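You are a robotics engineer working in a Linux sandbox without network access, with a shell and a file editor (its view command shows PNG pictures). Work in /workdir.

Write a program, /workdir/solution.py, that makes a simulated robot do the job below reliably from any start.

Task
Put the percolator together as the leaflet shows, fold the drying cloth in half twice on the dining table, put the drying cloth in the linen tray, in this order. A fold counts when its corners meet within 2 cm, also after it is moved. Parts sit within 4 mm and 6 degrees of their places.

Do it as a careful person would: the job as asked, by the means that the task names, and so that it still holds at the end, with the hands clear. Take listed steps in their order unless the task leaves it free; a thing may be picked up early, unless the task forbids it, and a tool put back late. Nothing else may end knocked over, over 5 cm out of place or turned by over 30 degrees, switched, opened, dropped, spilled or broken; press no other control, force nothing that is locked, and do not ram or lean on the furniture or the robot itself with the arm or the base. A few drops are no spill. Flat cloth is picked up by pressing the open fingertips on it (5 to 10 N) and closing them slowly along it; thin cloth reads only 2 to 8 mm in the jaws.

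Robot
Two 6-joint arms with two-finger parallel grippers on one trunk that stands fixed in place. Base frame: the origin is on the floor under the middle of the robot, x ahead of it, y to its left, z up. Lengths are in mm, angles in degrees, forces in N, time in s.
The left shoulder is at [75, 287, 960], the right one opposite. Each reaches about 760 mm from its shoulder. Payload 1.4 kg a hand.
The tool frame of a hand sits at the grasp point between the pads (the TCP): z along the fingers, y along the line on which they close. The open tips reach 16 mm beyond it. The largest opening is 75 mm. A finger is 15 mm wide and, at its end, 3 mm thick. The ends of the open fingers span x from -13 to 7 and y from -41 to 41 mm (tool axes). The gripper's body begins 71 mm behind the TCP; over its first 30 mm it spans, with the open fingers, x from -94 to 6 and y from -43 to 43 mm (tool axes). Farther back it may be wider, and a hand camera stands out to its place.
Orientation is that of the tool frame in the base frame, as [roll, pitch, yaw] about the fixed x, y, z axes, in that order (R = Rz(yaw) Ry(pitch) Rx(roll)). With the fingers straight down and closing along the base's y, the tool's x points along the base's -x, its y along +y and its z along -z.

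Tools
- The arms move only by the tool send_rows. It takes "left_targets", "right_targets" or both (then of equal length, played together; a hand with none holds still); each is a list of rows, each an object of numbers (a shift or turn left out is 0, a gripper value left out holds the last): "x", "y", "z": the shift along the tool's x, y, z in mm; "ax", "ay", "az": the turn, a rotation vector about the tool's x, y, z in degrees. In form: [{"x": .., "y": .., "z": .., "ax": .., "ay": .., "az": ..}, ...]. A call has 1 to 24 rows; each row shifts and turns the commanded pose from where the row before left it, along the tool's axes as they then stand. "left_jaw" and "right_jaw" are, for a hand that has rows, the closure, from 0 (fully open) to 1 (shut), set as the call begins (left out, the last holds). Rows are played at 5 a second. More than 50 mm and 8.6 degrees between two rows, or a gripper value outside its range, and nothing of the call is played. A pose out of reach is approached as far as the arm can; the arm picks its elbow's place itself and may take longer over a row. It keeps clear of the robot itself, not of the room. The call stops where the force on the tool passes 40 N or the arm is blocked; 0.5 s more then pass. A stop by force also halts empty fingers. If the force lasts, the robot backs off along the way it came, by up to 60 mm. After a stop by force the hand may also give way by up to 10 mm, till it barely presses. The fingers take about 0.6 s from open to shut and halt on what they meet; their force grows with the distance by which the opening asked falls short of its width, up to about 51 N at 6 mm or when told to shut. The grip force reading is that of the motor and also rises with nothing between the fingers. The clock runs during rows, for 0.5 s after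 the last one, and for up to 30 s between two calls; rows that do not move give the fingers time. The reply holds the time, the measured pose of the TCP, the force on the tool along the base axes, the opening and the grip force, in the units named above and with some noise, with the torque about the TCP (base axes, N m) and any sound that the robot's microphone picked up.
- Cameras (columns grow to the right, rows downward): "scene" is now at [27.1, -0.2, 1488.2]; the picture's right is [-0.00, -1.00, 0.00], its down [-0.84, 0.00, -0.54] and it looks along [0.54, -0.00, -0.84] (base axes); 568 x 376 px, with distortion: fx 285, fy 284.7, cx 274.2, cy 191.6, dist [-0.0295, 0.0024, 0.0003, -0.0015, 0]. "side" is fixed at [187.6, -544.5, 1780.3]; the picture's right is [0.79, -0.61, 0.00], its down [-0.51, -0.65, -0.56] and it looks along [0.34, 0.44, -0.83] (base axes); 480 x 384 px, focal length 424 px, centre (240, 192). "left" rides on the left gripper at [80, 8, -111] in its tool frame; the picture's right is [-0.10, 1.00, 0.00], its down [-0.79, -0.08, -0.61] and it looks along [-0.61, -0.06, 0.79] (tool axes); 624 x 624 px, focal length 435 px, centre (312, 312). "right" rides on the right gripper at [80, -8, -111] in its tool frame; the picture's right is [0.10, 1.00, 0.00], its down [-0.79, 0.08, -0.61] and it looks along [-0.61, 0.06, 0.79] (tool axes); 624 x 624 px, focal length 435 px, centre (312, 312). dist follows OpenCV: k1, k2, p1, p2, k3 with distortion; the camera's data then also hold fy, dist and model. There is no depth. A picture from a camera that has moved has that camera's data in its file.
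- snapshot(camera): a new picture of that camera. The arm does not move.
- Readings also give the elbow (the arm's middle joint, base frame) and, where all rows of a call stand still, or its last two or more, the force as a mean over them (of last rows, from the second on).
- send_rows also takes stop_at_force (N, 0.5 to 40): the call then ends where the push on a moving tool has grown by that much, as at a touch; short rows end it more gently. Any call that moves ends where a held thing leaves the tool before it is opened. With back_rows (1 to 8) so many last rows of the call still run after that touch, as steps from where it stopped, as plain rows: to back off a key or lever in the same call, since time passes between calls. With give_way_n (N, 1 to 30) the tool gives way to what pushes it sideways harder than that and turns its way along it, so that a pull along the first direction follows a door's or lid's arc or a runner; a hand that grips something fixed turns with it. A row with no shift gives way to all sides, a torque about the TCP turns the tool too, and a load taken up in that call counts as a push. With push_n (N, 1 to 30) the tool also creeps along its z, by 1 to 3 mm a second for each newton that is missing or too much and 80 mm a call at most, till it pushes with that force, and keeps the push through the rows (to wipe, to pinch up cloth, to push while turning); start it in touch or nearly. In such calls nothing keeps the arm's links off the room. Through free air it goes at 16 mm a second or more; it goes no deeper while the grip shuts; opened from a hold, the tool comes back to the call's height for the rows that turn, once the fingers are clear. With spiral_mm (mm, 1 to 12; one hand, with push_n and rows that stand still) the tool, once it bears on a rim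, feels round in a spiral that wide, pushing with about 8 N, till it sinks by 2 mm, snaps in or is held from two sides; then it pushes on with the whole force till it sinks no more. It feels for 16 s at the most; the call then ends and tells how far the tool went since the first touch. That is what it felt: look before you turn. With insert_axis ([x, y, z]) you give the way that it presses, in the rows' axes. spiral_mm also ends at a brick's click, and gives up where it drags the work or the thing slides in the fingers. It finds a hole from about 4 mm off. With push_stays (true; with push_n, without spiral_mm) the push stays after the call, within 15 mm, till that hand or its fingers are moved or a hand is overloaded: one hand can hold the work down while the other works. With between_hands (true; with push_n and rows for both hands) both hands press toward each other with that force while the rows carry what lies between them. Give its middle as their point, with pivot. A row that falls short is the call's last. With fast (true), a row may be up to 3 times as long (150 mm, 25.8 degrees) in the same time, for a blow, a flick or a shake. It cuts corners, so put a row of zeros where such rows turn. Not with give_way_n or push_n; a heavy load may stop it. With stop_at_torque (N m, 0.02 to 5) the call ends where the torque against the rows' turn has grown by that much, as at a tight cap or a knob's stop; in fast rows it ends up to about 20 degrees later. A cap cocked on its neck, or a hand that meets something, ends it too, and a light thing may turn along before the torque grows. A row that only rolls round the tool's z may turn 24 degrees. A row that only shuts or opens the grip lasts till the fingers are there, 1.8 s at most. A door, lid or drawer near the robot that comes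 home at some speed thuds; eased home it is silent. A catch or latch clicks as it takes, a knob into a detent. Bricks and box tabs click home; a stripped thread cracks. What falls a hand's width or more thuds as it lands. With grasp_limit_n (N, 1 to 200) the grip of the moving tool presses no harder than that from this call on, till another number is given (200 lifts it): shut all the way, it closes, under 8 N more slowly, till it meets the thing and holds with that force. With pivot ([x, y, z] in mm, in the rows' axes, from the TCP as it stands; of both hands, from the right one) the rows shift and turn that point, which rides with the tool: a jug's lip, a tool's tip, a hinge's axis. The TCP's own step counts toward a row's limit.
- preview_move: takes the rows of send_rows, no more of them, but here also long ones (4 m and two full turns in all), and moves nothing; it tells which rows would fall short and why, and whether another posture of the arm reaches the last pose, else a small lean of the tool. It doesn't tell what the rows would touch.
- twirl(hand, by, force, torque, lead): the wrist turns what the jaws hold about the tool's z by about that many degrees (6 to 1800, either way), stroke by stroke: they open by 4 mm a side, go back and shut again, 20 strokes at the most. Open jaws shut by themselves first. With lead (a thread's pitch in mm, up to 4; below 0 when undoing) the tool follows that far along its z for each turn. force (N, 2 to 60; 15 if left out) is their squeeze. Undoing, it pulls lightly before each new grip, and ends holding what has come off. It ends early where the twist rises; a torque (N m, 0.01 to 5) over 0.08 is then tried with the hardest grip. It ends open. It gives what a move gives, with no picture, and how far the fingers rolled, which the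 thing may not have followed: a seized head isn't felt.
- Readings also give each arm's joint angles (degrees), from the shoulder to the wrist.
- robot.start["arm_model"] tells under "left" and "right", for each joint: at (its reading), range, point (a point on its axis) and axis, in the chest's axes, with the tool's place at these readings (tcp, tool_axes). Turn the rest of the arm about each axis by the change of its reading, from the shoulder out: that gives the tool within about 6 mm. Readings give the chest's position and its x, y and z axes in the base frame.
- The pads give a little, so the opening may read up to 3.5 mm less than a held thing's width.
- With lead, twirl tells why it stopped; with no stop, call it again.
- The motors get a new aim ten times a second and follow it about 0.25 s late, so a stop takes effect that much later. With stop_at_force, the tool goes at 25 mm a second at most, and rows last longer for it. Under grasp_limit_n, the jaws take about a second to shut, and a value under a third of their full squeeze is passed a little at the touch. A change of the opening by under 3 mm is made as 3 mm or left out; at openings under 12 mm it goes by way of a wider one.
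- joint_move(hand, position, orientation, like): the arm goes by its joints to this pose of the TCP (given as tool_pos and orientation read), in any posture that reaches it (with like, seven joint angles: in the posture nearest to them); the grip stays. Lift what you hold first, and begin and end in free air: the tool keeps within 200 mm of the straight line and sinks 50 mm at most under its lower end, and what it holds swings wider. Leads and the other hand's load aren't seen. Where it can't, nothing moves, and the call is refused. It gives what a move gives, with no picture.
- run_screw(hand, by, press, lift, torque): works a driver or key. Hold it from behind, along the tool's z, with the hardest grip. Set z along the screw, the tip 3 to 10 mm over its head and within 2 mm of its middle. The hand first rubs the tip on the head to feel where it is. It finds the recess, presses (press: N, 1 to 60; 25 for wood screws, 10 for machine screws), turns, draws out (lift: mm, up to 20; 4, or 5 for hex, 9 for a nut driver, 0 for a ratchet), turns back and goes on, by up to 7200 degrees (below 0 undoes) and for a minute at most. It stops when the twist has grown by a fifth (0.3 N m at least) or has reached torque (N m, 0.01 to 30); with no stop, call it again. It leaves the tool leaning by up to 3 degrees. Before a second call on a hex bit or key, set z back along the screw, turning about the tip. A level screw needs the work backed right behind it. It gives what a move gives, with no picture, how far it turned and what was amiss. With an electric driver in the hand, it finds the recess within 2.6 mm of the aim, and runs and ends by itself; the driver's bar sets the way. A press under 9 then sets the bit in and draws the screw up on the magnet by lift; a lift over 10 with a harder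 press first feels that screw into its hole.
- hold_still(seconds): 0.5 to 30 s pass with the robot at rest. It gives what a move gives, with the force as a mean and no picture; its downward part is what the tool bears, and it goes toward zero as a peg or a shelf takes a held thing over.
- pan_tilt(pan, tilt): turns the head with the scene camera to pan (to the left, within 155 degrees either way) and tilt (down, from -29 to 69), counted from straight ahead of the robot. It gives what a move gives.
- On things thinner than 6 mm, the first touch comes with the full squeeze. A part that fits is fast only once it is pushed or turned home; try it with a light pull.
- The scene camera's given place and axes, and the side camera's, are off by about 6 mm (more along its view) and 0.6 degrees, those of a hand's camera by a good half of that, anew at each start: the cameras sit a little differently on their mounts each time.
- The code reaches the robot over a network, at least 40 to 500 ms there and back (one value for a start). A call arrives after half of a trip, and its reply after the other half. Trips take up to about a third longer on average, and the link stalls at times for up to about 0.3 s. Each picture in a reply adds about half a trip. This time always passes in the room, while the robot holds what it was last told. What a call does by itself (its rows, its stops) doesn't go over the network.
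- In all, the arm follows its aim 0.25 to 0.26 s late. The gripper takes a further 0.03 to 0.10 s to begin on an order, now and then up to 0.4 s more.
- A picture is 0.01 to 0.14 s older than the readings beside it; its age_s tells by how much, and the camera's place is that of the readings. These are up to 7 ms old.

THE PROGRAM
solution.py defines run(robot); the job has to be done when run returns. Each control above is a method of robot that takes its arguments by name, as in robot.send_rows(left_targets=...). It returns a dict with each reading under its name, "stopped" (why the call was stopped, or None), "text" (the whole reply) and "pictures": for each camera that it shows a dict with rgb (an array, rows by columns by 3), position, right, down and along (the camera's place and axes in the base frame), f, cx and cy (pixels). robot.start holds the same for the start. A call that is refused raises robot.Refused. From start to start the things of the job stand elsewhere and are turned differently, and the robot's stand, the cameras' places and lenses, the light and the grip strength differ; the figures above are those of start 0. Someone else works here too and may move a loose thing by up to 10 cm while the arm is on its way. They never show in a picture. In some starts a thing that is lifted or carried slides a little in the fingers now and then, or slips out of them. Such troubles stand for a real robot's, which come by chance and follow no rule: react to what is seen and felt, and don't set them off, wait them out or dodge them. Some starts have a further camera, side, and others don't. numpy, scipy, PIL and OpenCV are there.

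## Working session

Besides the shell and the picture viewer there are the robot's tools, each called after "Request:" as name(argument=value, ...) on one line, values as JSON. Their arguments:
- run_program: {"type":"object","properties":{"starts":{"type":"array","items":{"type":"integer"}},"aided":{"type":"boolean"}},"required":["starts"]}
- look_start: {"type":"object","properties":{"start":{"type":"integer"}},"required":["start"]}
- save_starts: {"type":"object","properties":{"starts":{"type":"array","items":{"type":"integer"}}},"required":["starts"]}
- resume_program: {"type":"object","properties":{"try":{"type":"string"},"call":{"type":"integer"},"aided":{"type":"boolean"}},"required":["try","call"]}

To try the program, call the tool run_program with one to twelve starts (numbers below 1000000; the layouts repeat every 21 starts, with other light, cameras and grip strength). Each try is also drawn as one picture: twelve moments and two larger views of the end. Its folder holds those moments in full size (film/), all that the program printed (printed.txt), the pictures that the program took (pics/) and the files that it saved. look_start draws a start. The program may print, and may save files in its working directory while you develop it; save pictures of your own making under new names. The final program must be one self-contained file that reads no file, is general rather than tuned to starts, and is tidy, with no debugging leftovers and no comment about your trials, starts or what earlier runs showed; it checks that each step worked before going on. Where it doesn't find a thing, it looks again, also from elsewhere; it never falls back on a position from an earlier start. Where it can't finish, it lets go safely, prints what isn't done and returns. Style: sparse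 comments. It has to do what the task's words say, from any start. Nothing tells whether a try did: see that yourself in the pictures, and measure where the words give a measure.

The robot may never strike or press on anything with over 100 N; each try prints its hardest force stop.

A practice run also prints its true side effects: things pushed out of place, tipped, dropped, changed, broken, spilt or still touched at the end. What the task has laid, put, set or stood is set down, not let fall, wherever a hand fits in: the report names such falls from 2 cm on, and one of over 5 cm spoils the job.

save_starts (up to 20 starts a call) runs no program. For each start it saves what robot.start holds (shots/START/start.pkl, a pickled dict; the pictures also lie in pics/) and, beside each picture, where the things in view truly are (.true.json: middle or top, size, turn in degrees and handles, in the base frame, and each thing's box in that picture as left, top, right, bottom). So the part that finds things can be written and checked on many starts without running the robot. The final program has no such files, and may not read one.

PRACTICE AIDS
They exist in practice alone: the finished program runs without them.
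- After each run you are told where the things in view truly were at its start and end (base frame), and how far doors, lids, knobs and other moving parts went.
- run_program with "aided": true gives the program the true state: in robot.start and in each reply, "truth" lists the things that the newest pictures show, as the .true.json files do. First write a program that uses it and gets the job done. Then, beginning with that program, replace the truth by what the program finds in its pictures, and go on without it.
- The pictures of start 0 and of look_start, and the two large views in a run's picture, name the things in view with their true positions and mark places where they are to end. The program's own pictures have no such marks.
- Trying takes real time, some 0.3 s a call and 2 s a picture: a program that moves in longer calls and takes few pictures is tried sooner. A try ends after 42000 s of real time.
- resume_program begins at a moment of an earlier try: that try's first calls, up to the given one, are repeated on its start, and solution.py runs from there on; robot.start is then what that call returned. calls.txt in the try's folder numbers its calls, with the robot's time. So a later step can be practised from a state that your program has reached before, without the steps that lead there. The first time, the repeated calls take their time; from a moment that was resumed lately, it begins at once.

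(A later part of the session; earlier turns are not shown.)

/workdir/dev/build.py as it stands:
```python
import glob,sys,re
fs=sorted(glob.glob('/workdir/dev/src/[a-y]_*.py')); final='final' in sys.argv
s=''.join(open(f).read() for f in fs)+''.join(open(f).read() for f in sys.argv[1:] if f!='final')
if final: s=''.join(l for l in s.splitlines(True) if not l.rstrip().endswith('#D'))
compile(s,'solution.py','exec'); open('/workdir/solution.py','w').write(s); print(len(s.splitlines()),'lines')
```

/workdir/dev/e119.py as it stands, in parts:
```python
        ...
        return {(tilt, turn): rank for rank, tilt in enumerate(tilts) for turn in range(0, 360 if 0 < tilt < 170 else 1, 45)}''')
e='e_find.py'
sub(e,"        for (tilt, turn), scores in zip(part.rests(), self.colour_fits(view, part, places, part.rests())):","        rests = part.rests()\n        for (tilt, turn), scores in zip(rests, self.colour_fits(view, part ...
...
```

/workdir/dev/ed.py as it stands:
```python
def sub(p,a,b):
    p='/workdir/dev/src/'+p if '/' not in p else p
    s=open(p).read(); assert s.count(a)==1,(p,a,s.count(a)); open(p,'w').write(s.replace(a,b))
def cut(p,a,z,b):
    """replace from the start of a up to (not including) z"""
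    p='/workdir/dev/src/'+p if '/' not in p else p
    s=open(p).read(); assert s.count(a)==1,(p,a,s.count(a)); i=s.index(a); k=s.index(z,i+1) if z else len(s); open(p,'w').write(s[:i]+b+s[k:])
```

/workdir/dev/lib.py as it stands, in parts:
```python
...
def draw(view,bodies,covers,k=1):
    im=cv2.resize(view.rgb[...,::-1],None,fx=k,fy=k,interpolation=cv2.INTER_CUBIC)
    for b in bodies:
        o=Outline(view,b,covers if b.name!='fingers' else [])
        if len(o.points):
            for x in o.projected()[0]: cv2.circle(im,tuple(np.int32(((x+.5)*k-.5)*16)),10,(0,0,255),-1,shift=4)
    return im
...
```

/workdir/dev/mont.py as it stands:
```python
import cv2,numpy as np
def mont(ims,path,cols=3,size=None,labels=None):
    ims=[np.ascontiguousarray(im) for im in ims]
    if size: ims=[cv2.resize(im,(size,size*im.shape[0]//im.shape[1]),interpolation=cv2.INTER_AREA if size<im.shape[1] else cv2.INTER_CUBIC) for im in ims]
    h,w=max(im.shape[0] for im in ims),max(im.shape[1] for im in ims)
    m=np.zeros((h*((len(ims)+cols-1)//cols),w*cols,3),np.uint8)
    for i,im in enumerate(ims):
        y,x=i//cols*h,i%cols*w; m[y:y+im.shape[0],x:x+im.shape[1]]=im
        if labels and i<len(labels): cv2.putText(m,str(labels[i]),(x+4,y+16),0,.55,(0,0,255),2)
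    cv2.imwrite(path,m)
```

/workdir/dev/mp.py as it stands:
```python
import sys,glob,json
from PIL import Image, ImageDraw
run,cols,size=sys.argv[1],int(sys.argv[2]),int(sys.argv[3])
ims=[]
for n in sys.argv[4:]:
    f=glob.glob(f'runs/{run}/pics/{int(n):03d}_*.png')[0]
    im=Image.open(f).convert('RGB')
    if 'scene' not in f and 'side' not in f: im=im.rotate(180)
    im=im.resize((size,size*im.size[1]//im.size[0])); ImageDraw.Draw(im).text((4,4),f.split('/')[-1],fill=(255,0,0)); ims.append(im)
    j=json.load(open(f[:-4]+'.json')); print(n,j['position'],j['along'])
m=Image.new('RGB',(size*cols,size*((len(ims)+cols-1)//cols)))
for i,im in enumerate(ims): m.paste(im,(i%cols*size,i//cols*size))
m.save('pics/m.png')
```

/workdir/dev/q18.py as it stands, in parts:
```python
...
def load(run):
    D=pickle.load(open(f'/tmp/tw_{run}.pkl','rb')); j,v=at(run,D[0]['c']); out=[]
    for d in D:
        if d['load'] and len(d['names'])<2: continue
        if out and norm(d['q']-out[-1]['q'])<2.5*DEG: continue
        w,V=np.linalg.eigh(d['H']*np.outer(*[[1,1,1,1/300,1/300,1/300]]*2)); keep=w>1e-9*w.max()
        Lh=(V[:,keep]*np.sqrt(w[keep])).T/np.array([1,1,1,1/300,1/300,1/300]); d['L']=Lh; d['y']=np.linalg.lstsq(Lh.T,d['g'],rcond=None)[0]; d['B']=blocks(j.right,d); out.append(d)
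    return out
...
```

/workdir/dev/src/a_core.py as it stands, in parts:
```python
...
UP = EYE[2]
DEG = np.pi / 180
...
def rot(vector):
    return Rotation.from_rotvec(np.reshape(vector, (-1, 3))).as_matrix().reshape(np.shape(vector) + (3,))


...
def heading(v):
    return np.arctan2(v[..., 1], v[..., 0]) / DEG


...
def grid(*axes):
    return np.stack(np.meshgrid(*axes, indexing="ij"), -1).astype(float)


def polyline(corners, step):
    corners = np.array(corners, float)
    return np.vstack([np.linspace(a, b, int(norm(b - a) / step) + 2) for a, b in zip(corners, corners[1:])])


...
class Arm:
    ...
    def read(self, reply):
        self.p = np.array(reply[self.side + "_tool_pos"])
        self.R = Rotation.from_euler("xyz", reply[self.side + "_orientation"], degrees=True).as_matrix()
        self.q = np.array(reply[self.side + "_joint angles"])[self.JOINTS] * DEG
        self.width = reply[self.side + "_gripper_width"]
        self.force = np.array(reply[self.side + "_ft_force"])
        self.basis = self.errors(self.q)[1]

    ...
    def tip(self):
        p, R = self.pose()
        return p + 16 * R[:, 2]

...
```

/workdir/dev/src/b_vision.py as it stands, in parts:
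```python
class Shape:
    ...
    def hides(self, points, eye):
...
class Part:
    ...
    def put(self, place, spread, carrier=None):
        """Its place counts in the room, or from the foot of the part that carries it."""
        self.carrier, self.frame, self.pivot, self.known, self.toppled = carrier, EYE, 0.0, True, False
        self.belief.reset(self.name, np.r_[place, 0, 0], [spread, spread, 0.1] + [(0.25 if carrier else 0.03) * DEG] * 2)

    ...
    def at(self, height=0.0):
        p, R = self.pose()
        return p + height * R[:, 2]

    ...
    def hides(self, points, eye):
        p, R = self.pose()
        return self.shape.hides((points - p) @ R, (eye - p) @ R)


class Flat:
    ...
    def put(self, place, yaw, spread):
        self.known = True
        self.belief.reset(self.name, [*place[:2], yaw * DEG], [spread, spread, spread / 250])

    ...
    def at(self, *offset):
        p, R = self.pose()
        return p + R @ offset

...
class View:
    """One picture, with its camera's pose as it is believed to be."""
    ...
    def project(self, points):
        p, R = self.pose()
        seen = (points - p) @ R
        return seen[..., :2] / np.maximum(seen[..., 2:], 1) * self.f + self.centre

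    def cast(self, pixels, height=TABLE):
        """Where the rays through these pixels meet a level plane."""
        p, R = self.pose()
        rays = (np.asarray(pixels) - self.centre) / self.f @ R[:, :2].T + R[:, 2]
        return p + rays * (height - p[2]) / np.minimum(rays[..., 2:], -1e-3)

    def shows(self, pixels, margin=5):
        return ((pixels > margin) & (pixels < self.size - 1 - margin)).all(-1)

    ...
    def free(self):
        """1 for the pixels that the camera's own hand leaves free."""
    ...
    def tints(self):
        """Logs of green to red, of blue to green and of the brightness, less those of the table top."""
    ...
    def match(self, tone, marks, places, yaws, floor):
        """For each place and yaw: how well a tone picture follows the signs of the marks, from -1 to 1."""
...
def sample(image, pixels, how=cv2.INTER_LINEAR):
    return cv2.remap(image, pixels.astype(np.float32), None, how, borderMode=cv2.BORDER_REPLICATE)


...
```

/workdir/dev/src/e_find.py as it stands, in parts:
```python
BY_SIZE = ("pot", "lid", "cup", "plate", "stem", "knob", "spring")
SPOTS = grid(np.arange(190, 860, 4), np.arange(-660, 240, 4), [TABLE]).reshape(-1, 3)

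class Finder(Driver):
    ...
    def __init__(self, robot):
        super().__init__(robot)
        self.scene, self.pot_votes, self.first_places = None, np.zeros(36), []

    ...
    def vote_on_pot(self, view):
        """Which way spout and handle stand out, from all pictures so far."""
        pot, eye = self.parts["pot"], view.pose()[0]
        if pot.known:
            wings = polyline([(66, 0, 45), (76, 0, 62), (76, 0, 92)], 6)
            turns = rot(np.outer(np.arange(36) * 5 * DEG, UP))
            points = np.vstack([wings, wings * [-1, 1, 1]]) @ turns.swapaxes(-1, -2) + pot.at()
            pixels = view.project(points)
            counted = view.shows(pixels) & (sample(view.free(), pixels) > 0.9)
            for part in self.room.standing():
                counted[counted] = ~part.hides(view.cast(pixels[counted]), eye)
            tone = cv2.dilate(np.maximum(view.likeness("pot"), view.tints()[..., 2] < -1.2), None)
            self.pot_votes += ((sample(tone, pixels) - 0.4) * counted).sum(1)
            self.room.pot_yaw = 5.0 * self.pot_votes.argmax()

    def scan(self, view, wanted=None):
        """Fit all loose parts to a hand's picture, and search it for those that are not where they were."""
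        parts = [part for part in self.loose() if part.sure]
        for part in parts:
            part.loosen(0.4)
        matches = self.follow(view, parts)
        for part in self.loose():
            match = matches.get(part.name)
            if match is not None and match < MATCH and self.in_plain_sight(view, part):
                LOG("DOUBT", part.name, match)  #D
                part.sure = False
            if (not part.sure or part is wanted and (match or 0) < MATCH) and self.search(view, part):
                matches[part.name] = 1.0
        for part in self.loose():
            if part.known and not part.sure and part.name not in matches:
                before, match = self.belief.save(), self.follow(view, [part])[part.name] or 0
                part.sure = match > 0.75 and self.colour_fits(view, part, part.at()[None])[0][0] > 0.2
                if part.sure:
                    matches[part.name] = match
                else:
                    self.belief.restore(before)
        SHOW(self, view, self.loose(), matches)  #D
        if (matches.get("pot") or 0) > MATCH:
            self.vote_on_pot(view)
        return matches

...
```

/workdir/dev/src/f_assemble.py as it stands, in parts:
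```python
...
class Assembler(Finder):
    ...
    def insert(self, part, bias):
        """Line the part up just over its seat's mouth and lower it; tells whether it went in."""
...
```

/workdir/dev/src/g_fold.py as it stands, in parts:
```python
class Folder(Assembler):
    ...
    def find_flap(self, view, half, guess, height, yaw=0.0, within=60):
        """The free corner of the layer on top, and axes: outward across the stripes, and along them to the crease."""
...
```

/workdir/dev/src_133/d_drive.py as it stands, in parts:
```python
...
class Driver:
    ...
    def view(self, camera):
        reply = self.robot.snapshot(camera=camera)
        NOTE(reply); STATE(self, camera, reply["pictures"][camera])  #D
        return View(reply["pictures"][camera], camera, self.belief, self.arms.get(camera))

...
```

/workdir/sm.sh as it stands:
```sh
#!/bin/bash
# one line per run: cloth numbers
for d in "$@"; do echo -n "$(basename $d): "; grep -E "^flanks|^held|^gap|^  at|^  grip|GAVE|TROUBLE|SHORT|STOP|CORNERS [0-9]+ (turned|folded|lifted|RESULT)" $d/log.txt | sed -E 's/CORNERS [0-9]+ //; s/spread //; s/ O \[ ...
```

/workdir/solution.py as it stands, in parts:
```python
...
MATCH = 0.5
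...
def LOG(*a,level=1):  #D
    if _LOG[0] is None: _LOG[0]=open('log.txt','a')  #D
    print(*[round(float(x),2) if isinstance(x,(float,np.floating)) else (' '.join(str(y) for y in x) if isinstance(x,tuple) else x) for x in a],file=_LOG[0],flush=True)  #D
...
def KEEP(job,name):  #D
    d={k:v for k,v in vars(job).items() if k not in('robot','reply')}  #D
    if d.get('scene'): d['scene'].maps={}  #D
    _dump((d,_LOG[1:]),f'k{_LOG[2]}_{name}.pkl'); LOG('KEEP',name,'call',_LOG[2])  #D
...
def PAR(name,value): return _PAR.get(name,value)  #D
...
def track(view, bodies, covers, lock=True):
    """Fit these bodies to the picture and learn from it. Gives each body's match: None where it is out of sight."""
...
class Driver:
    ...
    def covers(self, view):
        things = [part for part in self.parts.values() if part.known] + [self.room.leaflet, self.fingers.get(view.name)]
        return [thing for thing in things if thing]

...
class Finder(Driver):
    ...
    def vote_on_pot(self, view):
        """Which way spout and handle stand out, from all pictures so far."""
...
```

```bash
cd /workdir/dev && cat > /tmp/e4.py <<'EOF'
import sys; sys.path.insert(0,'/workdir/dev')
from ed import *
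cut('e_find.py','            wings = polyline(','    def scan(','''            pixels = view.project(WINGS @ rot(np.outer(POT_YAWS * DEG, UP)).swapaxes(-1, -2) + pot.at())
            counted = view.shows(pixels) & (sample(view.free(), pixels) > 0.9)
            for part in (part for part in self.parts.values() if part.known):
                counted[counted] = ~part.hides(view.cast(pixels[counted]), eye)
            green, blue, light = sample(view.tints(), pixels).transpose(2, 0, 1)
            votes = (((blue > np.maximum(0.6 * green, 0.15)) | (light < -1)) - 0.4) * counted
            self.pot_votes += sum(np.roll(votes.sum(1), shift) for shift in (-1, 0, 0, 1))
            self.room.pot_yaw = POT_YAWS[self.pot_votes.argmax()]

''')
sub('e_find.py','np.zeros(36), []','np.zeros(len(POT_YAWS)), []')
sub('e_find.py','''SPOTS = grid(''','''WINGS = np.vstack([polyline([(-68, 0, 60), (-73, 0, 95), (-84, 0, 107)], 6),
                   polyline([(62, 0, 97), (76, 0, 94), (80, 0, 80), (80, 0, 45)], 6)])
POT_YAWS = np.arange(0.0, 360.0, 3.0)
SPOTS = grid(''')
EOF
python3 /tmp/e4.py; grep -n -A16 "def vote_on_pot" src/e_find.py; cd ..; grep -n -B32 -A6 "does not get to the cup" runs/135_start198/log.txt | cut -c1-200
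```

```text
159:    def vote_on_pot(self, view):
160-        """Which way spout and handle stand out, from all pictures so far."""
161-        pot, eye = self.parts["pot"], view.pose()[0]
162-        if pot.known:
163-            pixels = view.project(WINGS @ rot(np.outer(POT_YAWS * DEG, UP)).swapaxes(-1, -2) + pot.at())
164-            counted = view.shows(pixels) & (sample(view.free(), pixels) > 0.9)
165-            for part in (part for part in self.parts.values() if part.known):
166-                counted[counted] = ~part.hides(view.cast(pixels[counted]), eye)
167-            green, blue, light = sample(view.tints(), pixels).transpose(2, 0, 1)
168-            votes = (((blue > np.maximum(0.6 * green, 0.15)) | (light < -1)) - 0.4) * counted
169-            self.pot_votes += sum(np.roll(votes.sum(1), shift) for shift in (-1, 0, 0, 1))
170-            self.room.pot_yaw = POT_YAWS[self.pot_votes.argmax()]
171-
172-    def scan(self, view, wanted=None):
173-        """Fit all loose parts to a hand's picture, and search it for those that are not where they were."""
174-        parts = [part for part in self.loose() if part.sure]
175-        for part in parts:
218-  v112 right cup:0.97
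219-   off [198.88 -32.72] 16.86 tilt [1.5  0.08] F -0.8 hand [ 8.06 -0.27 -0.23] [0.28 0.05]
220-route 7 0 0.5 [15.39 20.  ]
221-STOP stopped in row 4 (right hand): the held thing left the tool; the commanded pose is now the measured one
222-   t 153.7 r [ 649.1 -261.8  923.2] [0. 0. 0.] [-0.4 -0.6 -1.2] 17.5
223-TROUBLE the right arm was stopped on its way: stopped in row 4 (right hand): the held thing left the tool; the commanded pose is now the measured one
224-SHORT right hand out of reach, approached as far as the arm can: row 1 (row 1: the arm can't take that pose from this posture; short by 6.0 mm and 0.0 degrees)
225-   t 154.6 r [ 647.4 -261.8  925.5] [0. 0. 0.] [-1.3  0.   0.2] 0.0
226-   t 156.3 r [ 647.4 -264.3  920.9] [-0.2 -2.2 -4.6] [ 0.4 -0.1 -0.4] 74.9
227-KEEP cup call 115
228-route 0 0 39.3 [20. 20.]
229-   t 157.9 r [ 571.4 -271.7  937.6] [ 3.8 -5.7  2.6] [ 2.6 -0.1  0.4] 74.9
230-RESYNC [-3.81  5.67 -2.62] [-0.28  0.56  0.18]
231-    candidate cup [ 674. -272.] 0.69 0.95 180 0 6.75 [ 0.  0. -1.]
232-    candidate cup [ 674. -272.] 0.69 0.98 0 0 10.62 [-0.  0.  1.]
233-    candidate cup [ 718. -272.] 0.43 0.84 180 0 5.07 [ 0.01  0.   -1.  ]
234-found cup right [ 682.6  -273.23  750.  ] AXIS [-0.  0.  1.] [680.0, -275.0, 0.0] tilt 0
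235-  v117 right cup:1.00
236-plan 35.0 1.32 14.65
237-   t 160.8 r [ 570.2 -271.6  935.9] [-1.1  0.1 -1.7] [ 1.  -0.1  0.3] 74.9
238-route 0 0 4.4 [20. 20.]
239-   t 162.8 r [ 671.4 -269.1  833.5] [-2.6  4.6  2.2] [-0.6  0.7 -0.1] 74.9
240-  v120 right cup:0.95
241-   t 164.6 r [ 671.6 -269.6  807.8] [-2.2  5.7  2.5] [-0.9  0.  -0.3] 74.9
242-  v122 right cup:0.97
243-   t 166.3 r [ 670.4 -270.3  791.8] [-3.3  5.8  2.5] [-0.1  0.3  0.3] 74.9
244-  v124 right cup:0.94
245-   t 167.8 r [ 672.2 -275.4  787. ] [-5.2  6.4  0.3] [-1.9 -1.3  0.1] 74.9
246-   t 168.9 r [ 676.3 -276.5  790.5] [-2.7  6.2  1.5] [ 2.2 -0.5  0.6] 74.9
247-   t 170.1 r [ 669.5 -275.9  780.2] [-6.8  6.8 -7.8] [-3.9 -0.9  0.5] 74.9
248-   t 171.1 r [ 677.4 -277.   796.4] [-3.3  6.  -0.4] [-0.1  0.4 -0.5] 74.9
249-miss [ 3.65 -0.77  7.15]
250:TROUBLE the hand does not get to the cup
251-   t 172.4 r [ 677.4 -277.   796.3] [-3.3  6.  -0.5] [ 1.1 -0.2  0.2] 74.9
252-   t 174.9 r [ 678.1 -275.7  908.7] [-2.2  4.5  1.2] [-4.3  0.4 -0.8] 74.9
253-KEEP cup call 130
254-plan 35.0 0.0 14.65
255-   t 176.5 r [ 678.2 -275.8  909.2] [-2.1  4.4  1.7] [-1.4  0.  -0.6] 74.9
256-route 0 0 6.2 [20. 20.]
```

```bash
cd /workdir && ls runs/134_start204/pics | grep png | tail -18 | tr '\n' ' '; L=$(ls runs/134_start204/pics | grep png | tail -9 | cut -c1-3 | tr '\n' ' '); python3 dev/mp.py 134_start204 3 500 $L; ./sm.sh runs/135_*
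```

```text
306_right.png 309_right.png 310_right.png 313_scene.png 316_left.png 318_left.png 321_right.png 324_left.png 325_right.png 336_left.png 337_right.png 355_scene.png 364_left.png 380_scene.png 382_left.png 397_left.png 414_scene.png 424_scene.png 336 [438.4, 17.8, 887.0] [0.1096, 0.5353, -0.8375]
337 [458.9, -280.8, 882.5] [-0.0391, 0.538, -0.8421]
355 [20.4, -8.9, 1482.1] [0.4646, -0.0626, -0.8833]
364 [362.4, 179.2, 1000.9] [0.014, -0.8897, -0.4564]
380 [20.4, -8.9, 1482.1] [0.4646, -0.0626, -0.8833]
382 [416.3, 100.6, 1032.8] [-0.0354, -0.6353, -0.7714]
397 [325.1, 115.9, 830.9] [0.6193, -0.7276, -0.295]
414 [20.4, -8.9, 1482.1] [0.4646, -0.0626, -0.8833]
424 [20.4, -8.9, 1482.1] [0.4646, -0.0626, -0.8833]
135_start196: STOP (right hand): the held thing left the tool|TROUBLE the right arm was stopped on its way: (right hand): the held thing left the tool|TROUBLE the spring is not where it was|SHORT right joint 4 at its end 6.0 mm and 0.0 degrees)|flanks [121 115 119 116] -0.02|turned [-4 -7 -3]|held [24 0. -16] 2.8|gap 42|gap 49|folded 10 rel [[-3 -9 -2] [-3 -4 1] [-2 -8 2]]|at 47| grip 4.0|lifted 10|RESULT 12 rel [[11 -3 -2] [10 -4 0] [6 1 2]]|

135_start198: TROUBLE the stem is not where it was|STOP (right hand): the held thing left the tool|TROUBLE the right arm was stopped on its way: (right hand): the held thing left the tool|SHORT right the arm can't take that pose from this posture; short by 6.0 mm and 0.0 degrees)|TROUBLE the hand does not get to the cup|STOP (right hand): the held thing left the tool|TROUBLE the right arm was stopped on its way: (right hand): the held thing left the tool|flanks [121 114 118 115] -0.13|turned [0 -5 -2]|held [22 0. -19] 2.8|gap 21|gap 26|folded 10 rel [[-1 -8 -2] [-2 -1 1] [-4 -9 1]]|at 43| grip 3.8|lifted 8|

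135_start202: TROUBLE the spring is not where it was|flanks [120 114 119 116] -10|turned [-1 -4 -2]|held [24 0. -27] 2.6|gap 24|gap 26|folded 11 rel [[-1 -7 -2] [-2 4 1] [0 -2 3]]|at 45| grip 3.8|lifted 11|RESULT 11 rel [[4 -1 -2] [-3 -1 1] [-5 4 2]]|

135_start204: flanks [120 113 118 116] -5.11|turned [-7 -5 -2]|held [18 0. -18] 2.6|gap 15|gap 11|folded 10 rel [[-5 -9 -2] [1 -4 1] [2 -8 3]]|at 44| grip 3.8|lifted 11|RESULT 9 rel [[6 -5 -2] [7 -1 1] [7 3 2]]|
```

View /workdir/pics/m.png

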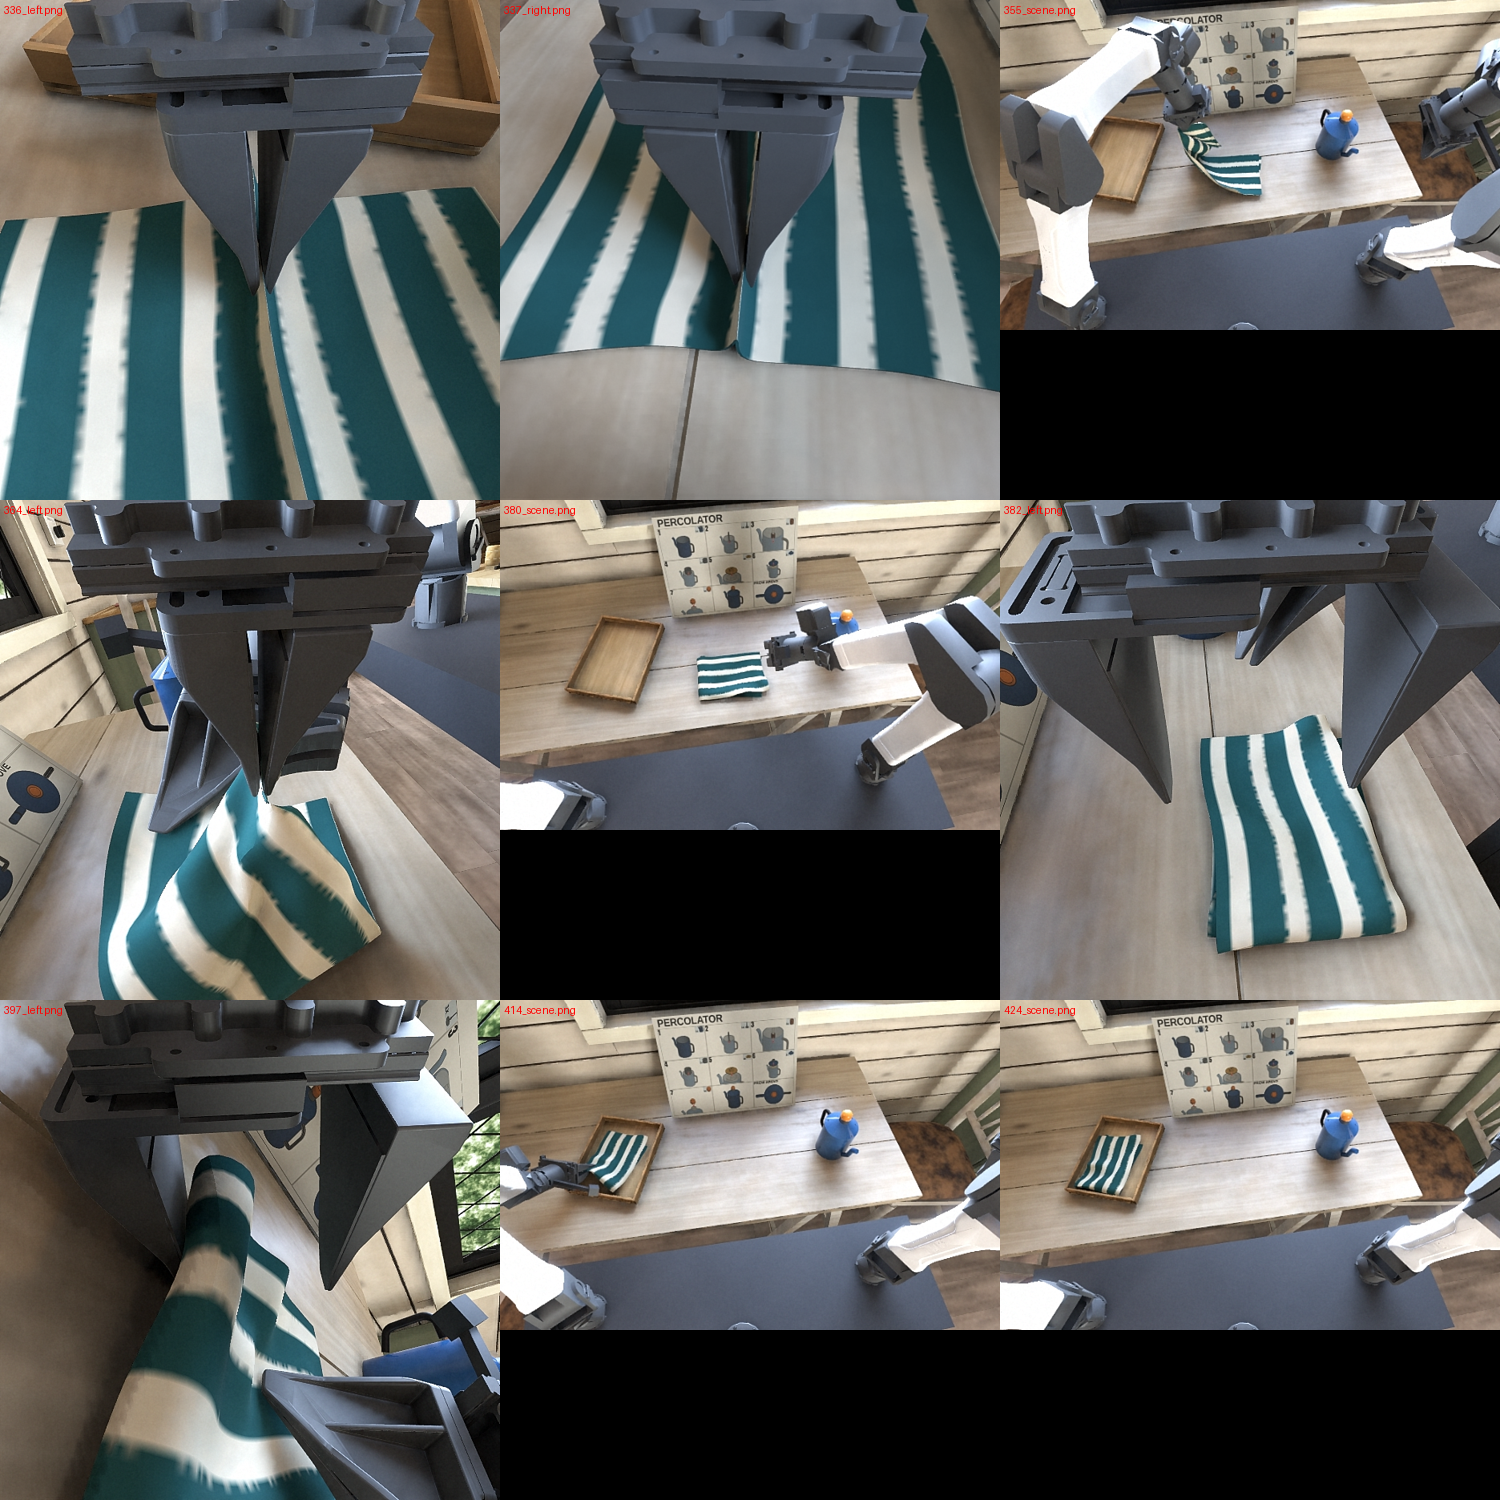

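```bash
cd /workdir && python3 - <<'EOF'
import glob,cv2,sys,numpy as np
sys.path.insert(0,'dev'); from mont import mont
ims=[];labs=[]
for r in ('134_start204','135_start204','134_start202','134_start206'):
    fs=sorted(glob.glob(f'runs/{r}/pics/*_left.png'))
    sc=sorted(glob.glob(f'runs/{r}/pics/*_scene.png'))
    if r.startswith('135'):
        print([f[-12:] for f in fs[-12:]]); pick=[fs[-7],fs[-5]] 
    else: pick=[fs[-3],fs[-2]]
    for k,f in enumerate(pick):
        im=cv2.imread(f)[::-1,::-1]; im=np.uint8(255*(im/255)**.7)
        ims.append(im[220:480,150:410] if k==0 else im[240:600,200:560]); labs.append(r[:3]+r[-4:]+' '+f[-12:-9])
mont(ims[::2]+ims[1::2],'pics/m.png',4,390,labs[::2]+labs[1::2])
EOF
```

```text
['008_left.png', '284_left.png', '286_left.png', '292_left.png', '305_left.png', '318_left.png', '336_left.png', '345_left.png', '354_left.png', '368_left.png', '375_left.png', '396_left.png']
```

View /workdir/pics/m.png

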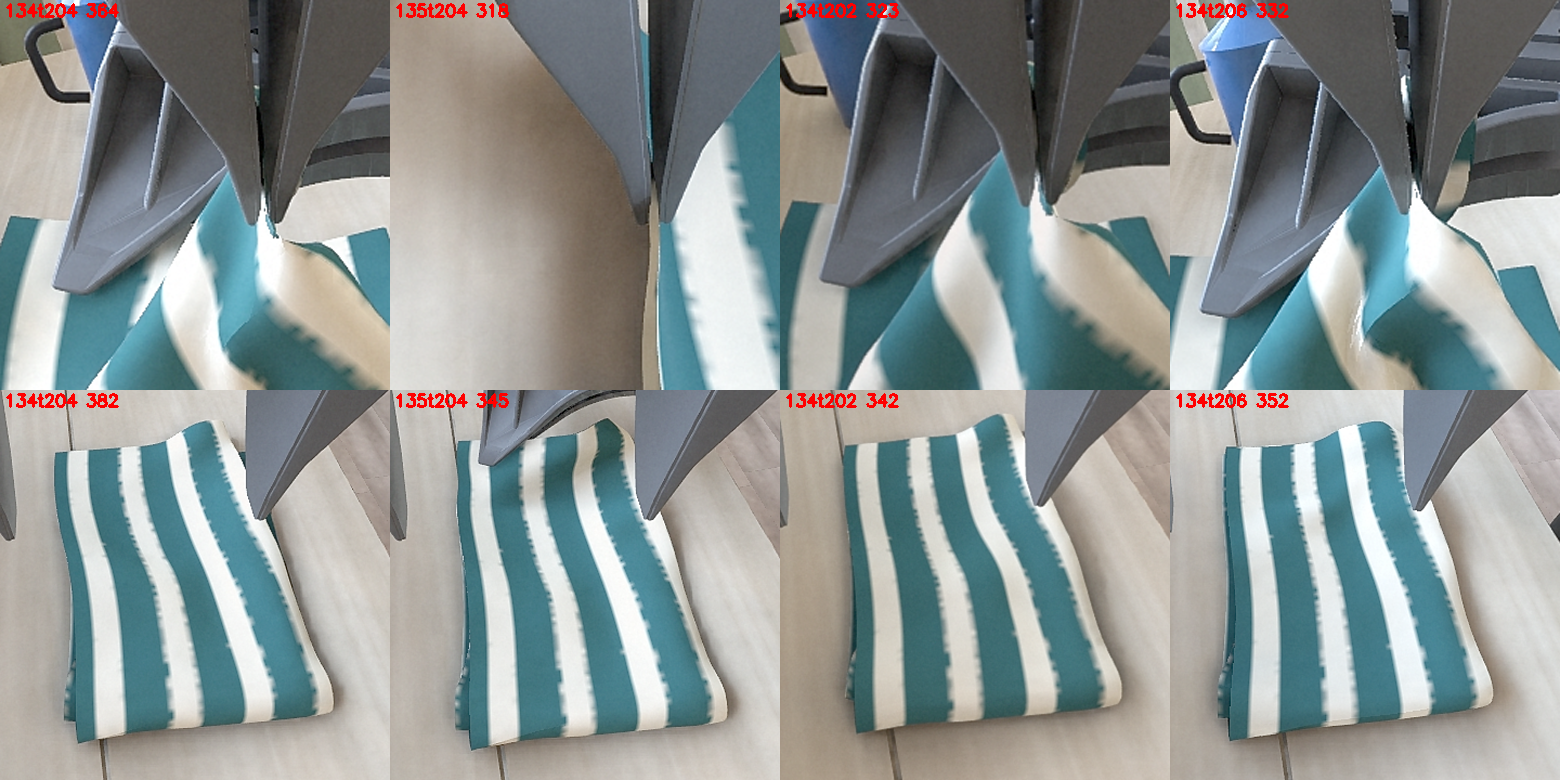

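```bash
cd /workdir && grep -E "^flap|^lying|^held|CORNERS|^pack|^length" runs/135_start204/log.txt | cut -c1-220; cat > dev/q38.py <<'EOF'
exec(open('/workdir/dev/lib.py').read())
import re
log=open('/workdir/runs/135_start204/log.txt').read()
calls=[int(x) for x in re.findall(r'\n  v(\d+) \w+ cloth',log)]; print(calls)
def pic(f,like):
    p=json.load(open(f[:-3]+'json')); p['rgb']=cv2.imread(f)[...,::-1]; return p
ims=[]
c=calls[-2]
for f in (None,'/workdir/runs/134_start204/pics/355_scene.png'):
    j,v=at('135_start204',c)
    if f: v=View(pic(f,v),'scene',j.belief)
    corner,axes=j.find_flap(v,1,j.left.tip()+[5,-200,0],3); print('lying',corner,heading(axes[:,1]))
    im=draw(v,[j.cloth],[],5); x=np.int32(v.project(corner)*5); cv2.circle(im,tuple(x),4,(255,0,255),-1); ims.append(im[x[1]-200:x[1]+300,x[0]-400:x[0]+100])
c=calls[-1]
for f in (None,'/workdir/runs/134_start204/pics/382_left.png'):
    j,v=at('135_start204',c)
    if f: v=View(pic(f,v),'left',j.belief,j.left)
    corner,axes=j.find_flap(v,-1,j.flap[0],7,heading(j.flap[1][:,0]),24); print('top',corner,heading(axes[:,1]))
for f in ('/workdir/runs/135_start204/pics/336_left.png','/workdir/runs/134_start204/pics/364_left.png'):
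    ims.append(np.uint8(255*(cv2.imread(f)[::-1,::-1][250:500,60:310]/255)**.7)); print(json.load(open(f[:-3]+'json'))['position'])
mont(ims,'/workdir/pics/m.png',2,500)
EOF
cd /tmp && python3 /workdir/dev/q38.py
```

```text
CORNERS 267 pinched spread 471 O [ 562. -264.    1.] rel [[-237, -2, 0], [7, 401, 0], [-230, 401, 0]] 43 [-237, 0, 0] L [451.  93.  -3.] 2.0 R [ 450. -218.   -0.] 2.0
CORNERS 278 strip spread 406 O [ 463. -248.    3.] rel [[-6, -6, -2], [9, 400, 0], [7, 396, -2]] 43 [-2, -4, -2] L [348. 110.   7.] 2.0 R [ 252. -454.  230.] 19.1
flap [ 437.05 -128.96  750.  ] -4.0 0.89
CORNERS 284 turned spread 148 O [ 435. -131.    3.] rel [[-7, -5, -2], [-5, 121, 76], [0, 114, 77]] 43 [5, -7, 1] L [432.  68. 181.] 2.0 R [ 252. -454.  231.] 19.1
lying [ 435.75 -130.74  750.  ] 84.86 hang [   0.91  -81.55 -101.01]
CORNERS 295 held spread 189 O [ 433. -127.    3.] rel [[-5, -9, -2], [10, 129, 118], [8, 129, 126]] 43 [-2, 0, 8] L [365.  60. 158.] 2.0 R [429.  23. 114.] 2.6
held [ 18.   0. -18.] 2.6 [ 22.44   5.3  -12.27] [ 22.37  -1.3  -17.21]
CORNERS 304 left off spread 28 O [ 433. -127.    3.] rel [[-5, -9, -2], [-3, -1, 19], [-2, -3, 25]] 43 [1, -2, 6] L [408.  21. 152.] 74.5 R [ 416. -109.   18.] 2.6
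pack shift [-5.82  4.68  0.  ]
flap [ 435.93 -126.06  750.  ] -3.14 0.93
CORNERS 312 folded spread 10 O [ 433. -127.    3.] rel [[-5, -9, -2], [1, -4, 1], [2, -8, 3]] 43 [1, -4, 2] L [407.  23. 149.] 74.5 R [ 394. -141.   87.] 12.5
length -4.72 186.81 [-129.81   -3.85] 85.88
CORNERS 325 scooped spread 10 O [ 433. -127.    3.] rel [[-5, -9, -2], [1, -4, 1], [2, -8, 3]] 43 [1, -4, 2] L [404.   5.  26.] 56.5 R [377. -34.   1.] 0.0
CORNERS 332 gripped spread 10 O [ 433. -127.    3.] rel [[-5, -9, -2], [0, -4, 1], [2, -8, 3]] 43 [2, -4, 2] L [408.   6.  22.] 3.8 R [377. -34.   1.] 0.0
CORNERS 337 lifted spread 11 O [ 434. -115.    2.] rel [[-6, -9, -1], [0, -5, 1], [3, -4, 2]] 43 [3, 1, 1] L [407.   7.  66.] 3.8 R [ 189. -523.  251.] 0.0
CORNERS 352 RESULT spread 9 O [582. 354.  10.] rel [[6, -5, -2], [7, -1, 1], [7, 3, 2]] 43 [0, 4, 1] L [432. 321. 157.] 75.1 R [ 189. -524.  251.] 0.0
[247, 249, 252, 254, 255, 284, 312]
lying [ 435.75 -130.74  750.  ] 84.86329099398638
lying [ 441.83 -126.1   750.  ] 87.1759581371965
top [ 435.34 -127.39  750.  ] 85.17291937612923
top [ 446.94 -119.71  750.  ] 89.97230351453366
[369.0, 176.4, 1000.1]
[362.4, 179.2, 1000.9]
```

View /workdir/pics/m.png

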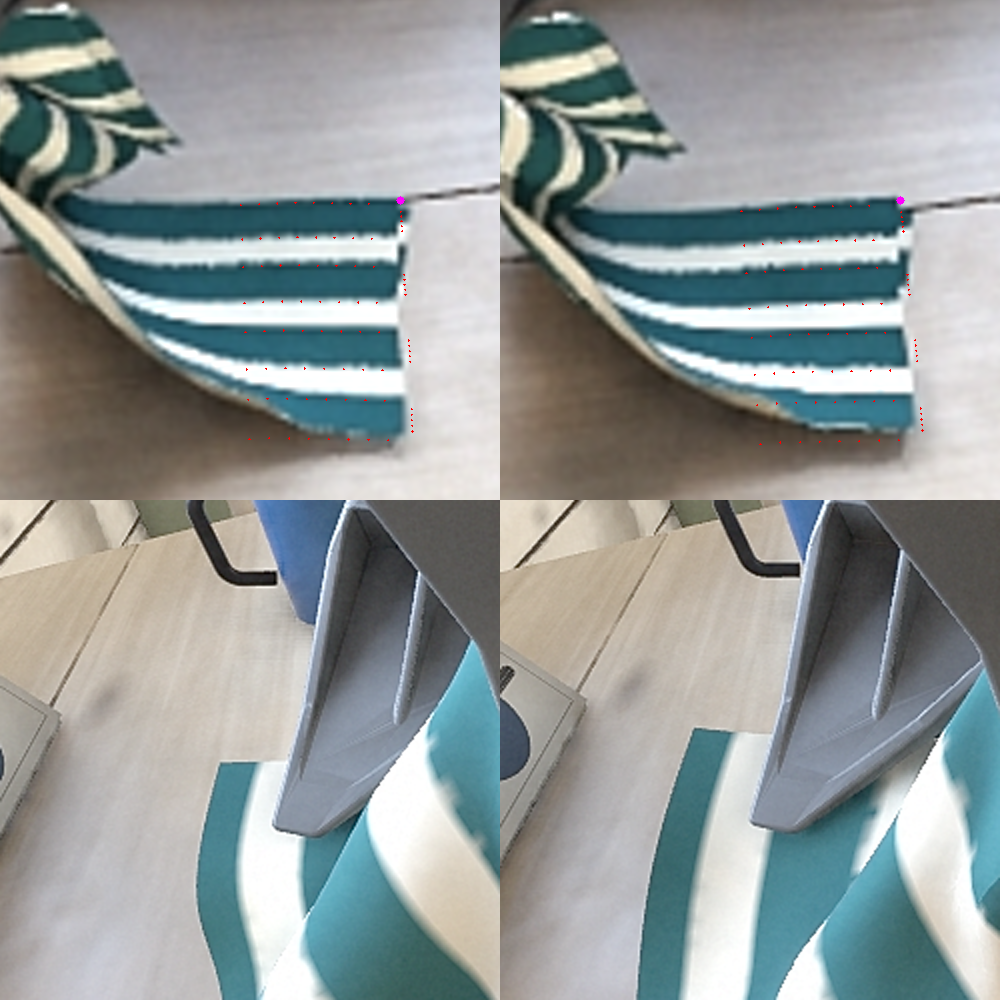

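```bash
cd /workdir && cat > dev/q39.py <<'EOF'
import glob,re,sys,numpy as np
np.set_printoptions(precision=1,suppress=True,linewidth=200)
num=lambda s:[float(x) for x in re.findall(r'-?\d+\.?\d*',s)]
D=[];N=[]
for d in sorted(sum((glob.glob(f'/workdir/runs/{r}_start*') for r in sys.argv[1:]),[])):
    try: L=open(d+'/log.txt').read().splitlines()
    except: continue
    h=[l for l in L if l.startswith('held')]; f=[l for l in L if re.match(r'CORNERS \d+ folded',l)]; r=[l for l in L if re.match(r'CORNERS \d+ RESULT',l)]; ly=[l for l in L if l.startswith('lying')]
    if not(h and f): continue
    H=num(h[-1]); rel=np.array(num(f[0].split('rel')[1])[:9]).reshape(3,3)[:,:2]; yaw=np.radians(num(ly[0])[3]-90); R=np.array([[np.cos(yaw),-np.sin(yaw)],[np.sin(yaw),np.cos(yaw)]]); rel=rel@R
    est=np.array([H[0],H[2]]); true=(np.array(H[4:7])+H[7:10])[[0,2]]/2; used=est-.5*np.clip(est-[24,-19],-9,9)
    D.append(np.r_[est,true,used,rel[0],(rel[1]+rel[2])/2,num(f[0].split('spread')[1])[0],num(r[0].split('spread')[1])[0] if r else np.nan]); N.append(d[-12:])
D=np.array(D)
for n,x in zip(N,D):
    if np.nanmax(x[-2:])>13: print(n,x)
print(len(D),'mean',np.nanmean(D,0),'\nsd',np.nanstd(D,0))
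print('est-true',(D[:,:2]-D[:,2:4]).mean(0),(D[:,:2]-D[:,2:4]).std(0),'used-true',(D[:,4:6]-D[:,2:4]).std(0))
for name,X in (('true-used',D[:,2:4]-D[:,4:6]),('est',D[:,:2]),('true,used',D[:,2:6])):
    A=np.c_[X,np.ones(len(X))]; c=np.linalg.lstsq(A,D[:,8:10],rcond=None)[0]; print(name,c.T.round(2).tolist(),(D[:,8:10]-A@c).std(0))
EOF
python3 dev/q39.py 119 124 125 127 128 135
```

```text
119_start149 [ 28.5 -21.   25.6 -17.3  26.2 -20.   -3.5  -9.2   4.1  -1.8  12.   14. ]
119_start150 [ 30.5 -18.   26.9 -17.1  27.2 -18.5  -3.4 -10.2   4.7  -3.7  12.   15. ]
119_start151 [ 26.5 -13.5  25.7 -11.2  25.2 -16.2  -4.2  -9.4  -2.  -12.2  13.   15. ]
119_start156 [ 23.5 -17.5  24.1 -16.3  23.8 -18.2  -3.5  -9.2   4.3  -4.8  11.   14. ]
124_start160 [ 23.5 -28.   22.9 -22.7  23.8 -23.5  -4.2 -10.4   5.6   5.5  21.   23. ]
124_start162 [ 22.5 -21.   26.7 -18.5  23.2 -20.  -11.7 -11.5   5.7  -5.9  20.   19. ]
124_start163 [ 24.5 -19.   24.  -17.   24.2 -19.   -3.   -9.4   2.6  -1.2  11.   15. ]
124_start164 [ 26.5 -16.   22.9 -12.5  25.2 -17.5  -2.   -9.3  -0.6   0.9  14.   11. ]
124_start165 [ 26.5 -17.   24.4 -14.5  25.2 -18.   -9.1 -10.8   5.8  -3.   18.   15. ]
124_start169 [ 20.  -14.5  22.3 -14.7  22.  -16.8  -3.3  -9.3  -1.5  -7.1  10.   15. ]
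125_start174 [ 28.  -18.   24.2 -16.4  26.  -18.5 -13.2 -14.8  -0.5  -2.   20.   16. ]
125_start177 [ 24.  -18.5  25.2 -17.8  24.  -18.8  -3.3  -9.3  -1.3  -2.1  10.   26. ]
125_start179 [ 23.5 -22.5  23.1 -20.   23.8 -20.8  -4.2  -9.4  -0.5  -6.1  10.   19. ]
125_start183 [ 25.5 -18.   24.1 -13.6  24.8 -18.5 -17.6  -8.8  -3.5  -0.7  21.   25. ]
35 mean [ 25.  -18.9  23.8 -17.2  24.5 -19.   -4.4  -9.6   0.3  -3.6  12.2  13.5] 
sd [2.9 3.5 1.9 3.2 1.4 1.8 3.5 1.3 2.9 3.3 3.4 4.3]
est-true [ 1.2 -1.7] [2.8 1.7] used-true [1.9 1.9]
true-used [[0.53, -0.1, 0.86], [-0.58, 0.42, -4.76]] [2.8 3. ]
est [[0.14, -0.2, -7.08], [0.11, -0.35, -12.87]] [2.8 3. ]
true,used [[0.82, 0.25, -0.13, -1.0, -30.82], [-0.42, 0.99, 0.46, -2.15, -28.51]] [2.4 2.5]
```

```bash
cd /workdir && python3 dev/build.py final && python3 dev/lint.py; awk 'length>130{print FNR": "$0}' solution.py; grep -c "LOG\|PAR(\|KEEP\|_T\b\|#D" solution.py; grep -n "open(\|^import\|^from" solution.py
cat > /tmp/t9.py <<'EOF'
exec(open('/workdir/dev/lib.py').read())
import time
for run in ('135_start196','125_start183','125_start173'):
    S=[int(f[-7:-4]) for f in sorted(glob.glob(f'/workdir/runs/{run}/s[0-9]*.pkl'))]; votes=np.zeros(len(POT_YAWS)); out=[]
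    for c in S[7:14]:
        j,v=at(run,c); j.pot_votes=votes
        if (track(v,[j.parts['pot']],j.covers(v))['pot'] or 0)>MATCH:
            t=time.process_time(); j.vote_on_pot(v); out.append((j.room.pot_yaw,round(time.process_time()-t,2)))
    print(run,j.T['pot']['yaw'],out)
EOF
cd /tmp && python3 t9.py
```

```text
2162 lines
479 edges unused {'eye', 'step'} undefined set() shadows set()
625 edges unused {'eye', 'step'} undefined set() shadows set()
never used: ['run', '__getitem__']
0
2:import contextlib
3:import itertools
4:from collections import namedtuple
6:import cv2
7:import numpy as np
8:from scipy.ndimage import distance_transform_edt
9:from scipy.spatial.transform import Rotation
135_start196 8.0 [(9.0, 0.04), (9.0, 0.04), (9.0, 0.03), (165.0, 0.04), (165.0, 0.03), (165.0, 0.04), (162.0, 0.04)]
125_start183 12.0 [(15.0, 0.04), (12.0, 0.03), (12.0, 0.03), (12.0, 0.04)]
125_start173 -6.0 [(354.0, 0.03), (354.0, 0.03), (354.0, 0.02)]
```

```bash
cat > /tmp/t10.py <<'EOF'
exec(open('/workdir/dev/lib.py').read())
run='135_start196'; S=[int(f[-7:-4]) for f in sorted(glob.glob(f'/workdir/runs/{run}/s[0-9]*.pkl'))]; ims=[];labs=[]; tot=0
for c in S[6:14]:
    j,v=at(run,c); j.pot_votes=np.zeros(120); pot=j.parts['pot']
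    if not pot.known: pot.put(at(run,S[7])[0].parts['pot'].at(),3)
    m=track(v,[pot],j.covers(v))['pot'] or 0
    j.vote_on_pot(v); tot=tot+j.pot_votes*(m>MATCH); print(c,v.name,bool(j.right.load),round(m,2),'own',j.room.pot_yaw,j.pot_votes[[3,55]],'total',POT_YAWS[np.argmax(tot)],tot[[3,55]])
    im=np.uint8(255*(v.rgb[...,::-1]/255)**.7).copy()
    for yaw,col in ((9,(0,255,0)),(165,(0,0,255))):
        for x in v.project(WINGS@rot(UP*yaw*DEG).T+pot.at()): cv2.circle(im,tuple(np.int32(x.clip(-9999,9999))),2,col,-1)
    ims.append(im[::-1,::-1] if v.arm else im); labs.append(c)
mont(ims,'/workdir/pics/m.png',4,390,labs)
EOF
cd /tmp && python3 t10.py
```

```text
15 scene False 0.85 own 12.0 [15.6 -6.4] total 12.0 [15.6 -6.4]
17 right False 0.92 own 9.0 [ 3.4 -8.4] total 9.0 [ 19.  -14.8]
19 right False 0.99 own 162.0 [0.  6.2] total 9.0 [19.  -8.6]
21 right False 0.99 own 165.0 [0.  0.8] total 9.0 [19.  -7.8]
24 right False 0.99 own 189.0 [0.  6.2] total 9.0 [19.  -1.6]
26 right False 1.0 own 162.0 [0.  6.6] total 9.0 [19.  5.]
28 right False 0.99 own 156.0 [0.  4.8] total 9.0 [19.   9.8]
32 right True 0.99 own 159.0 [0.  5.2] total 162.0 [19. 15.]
```

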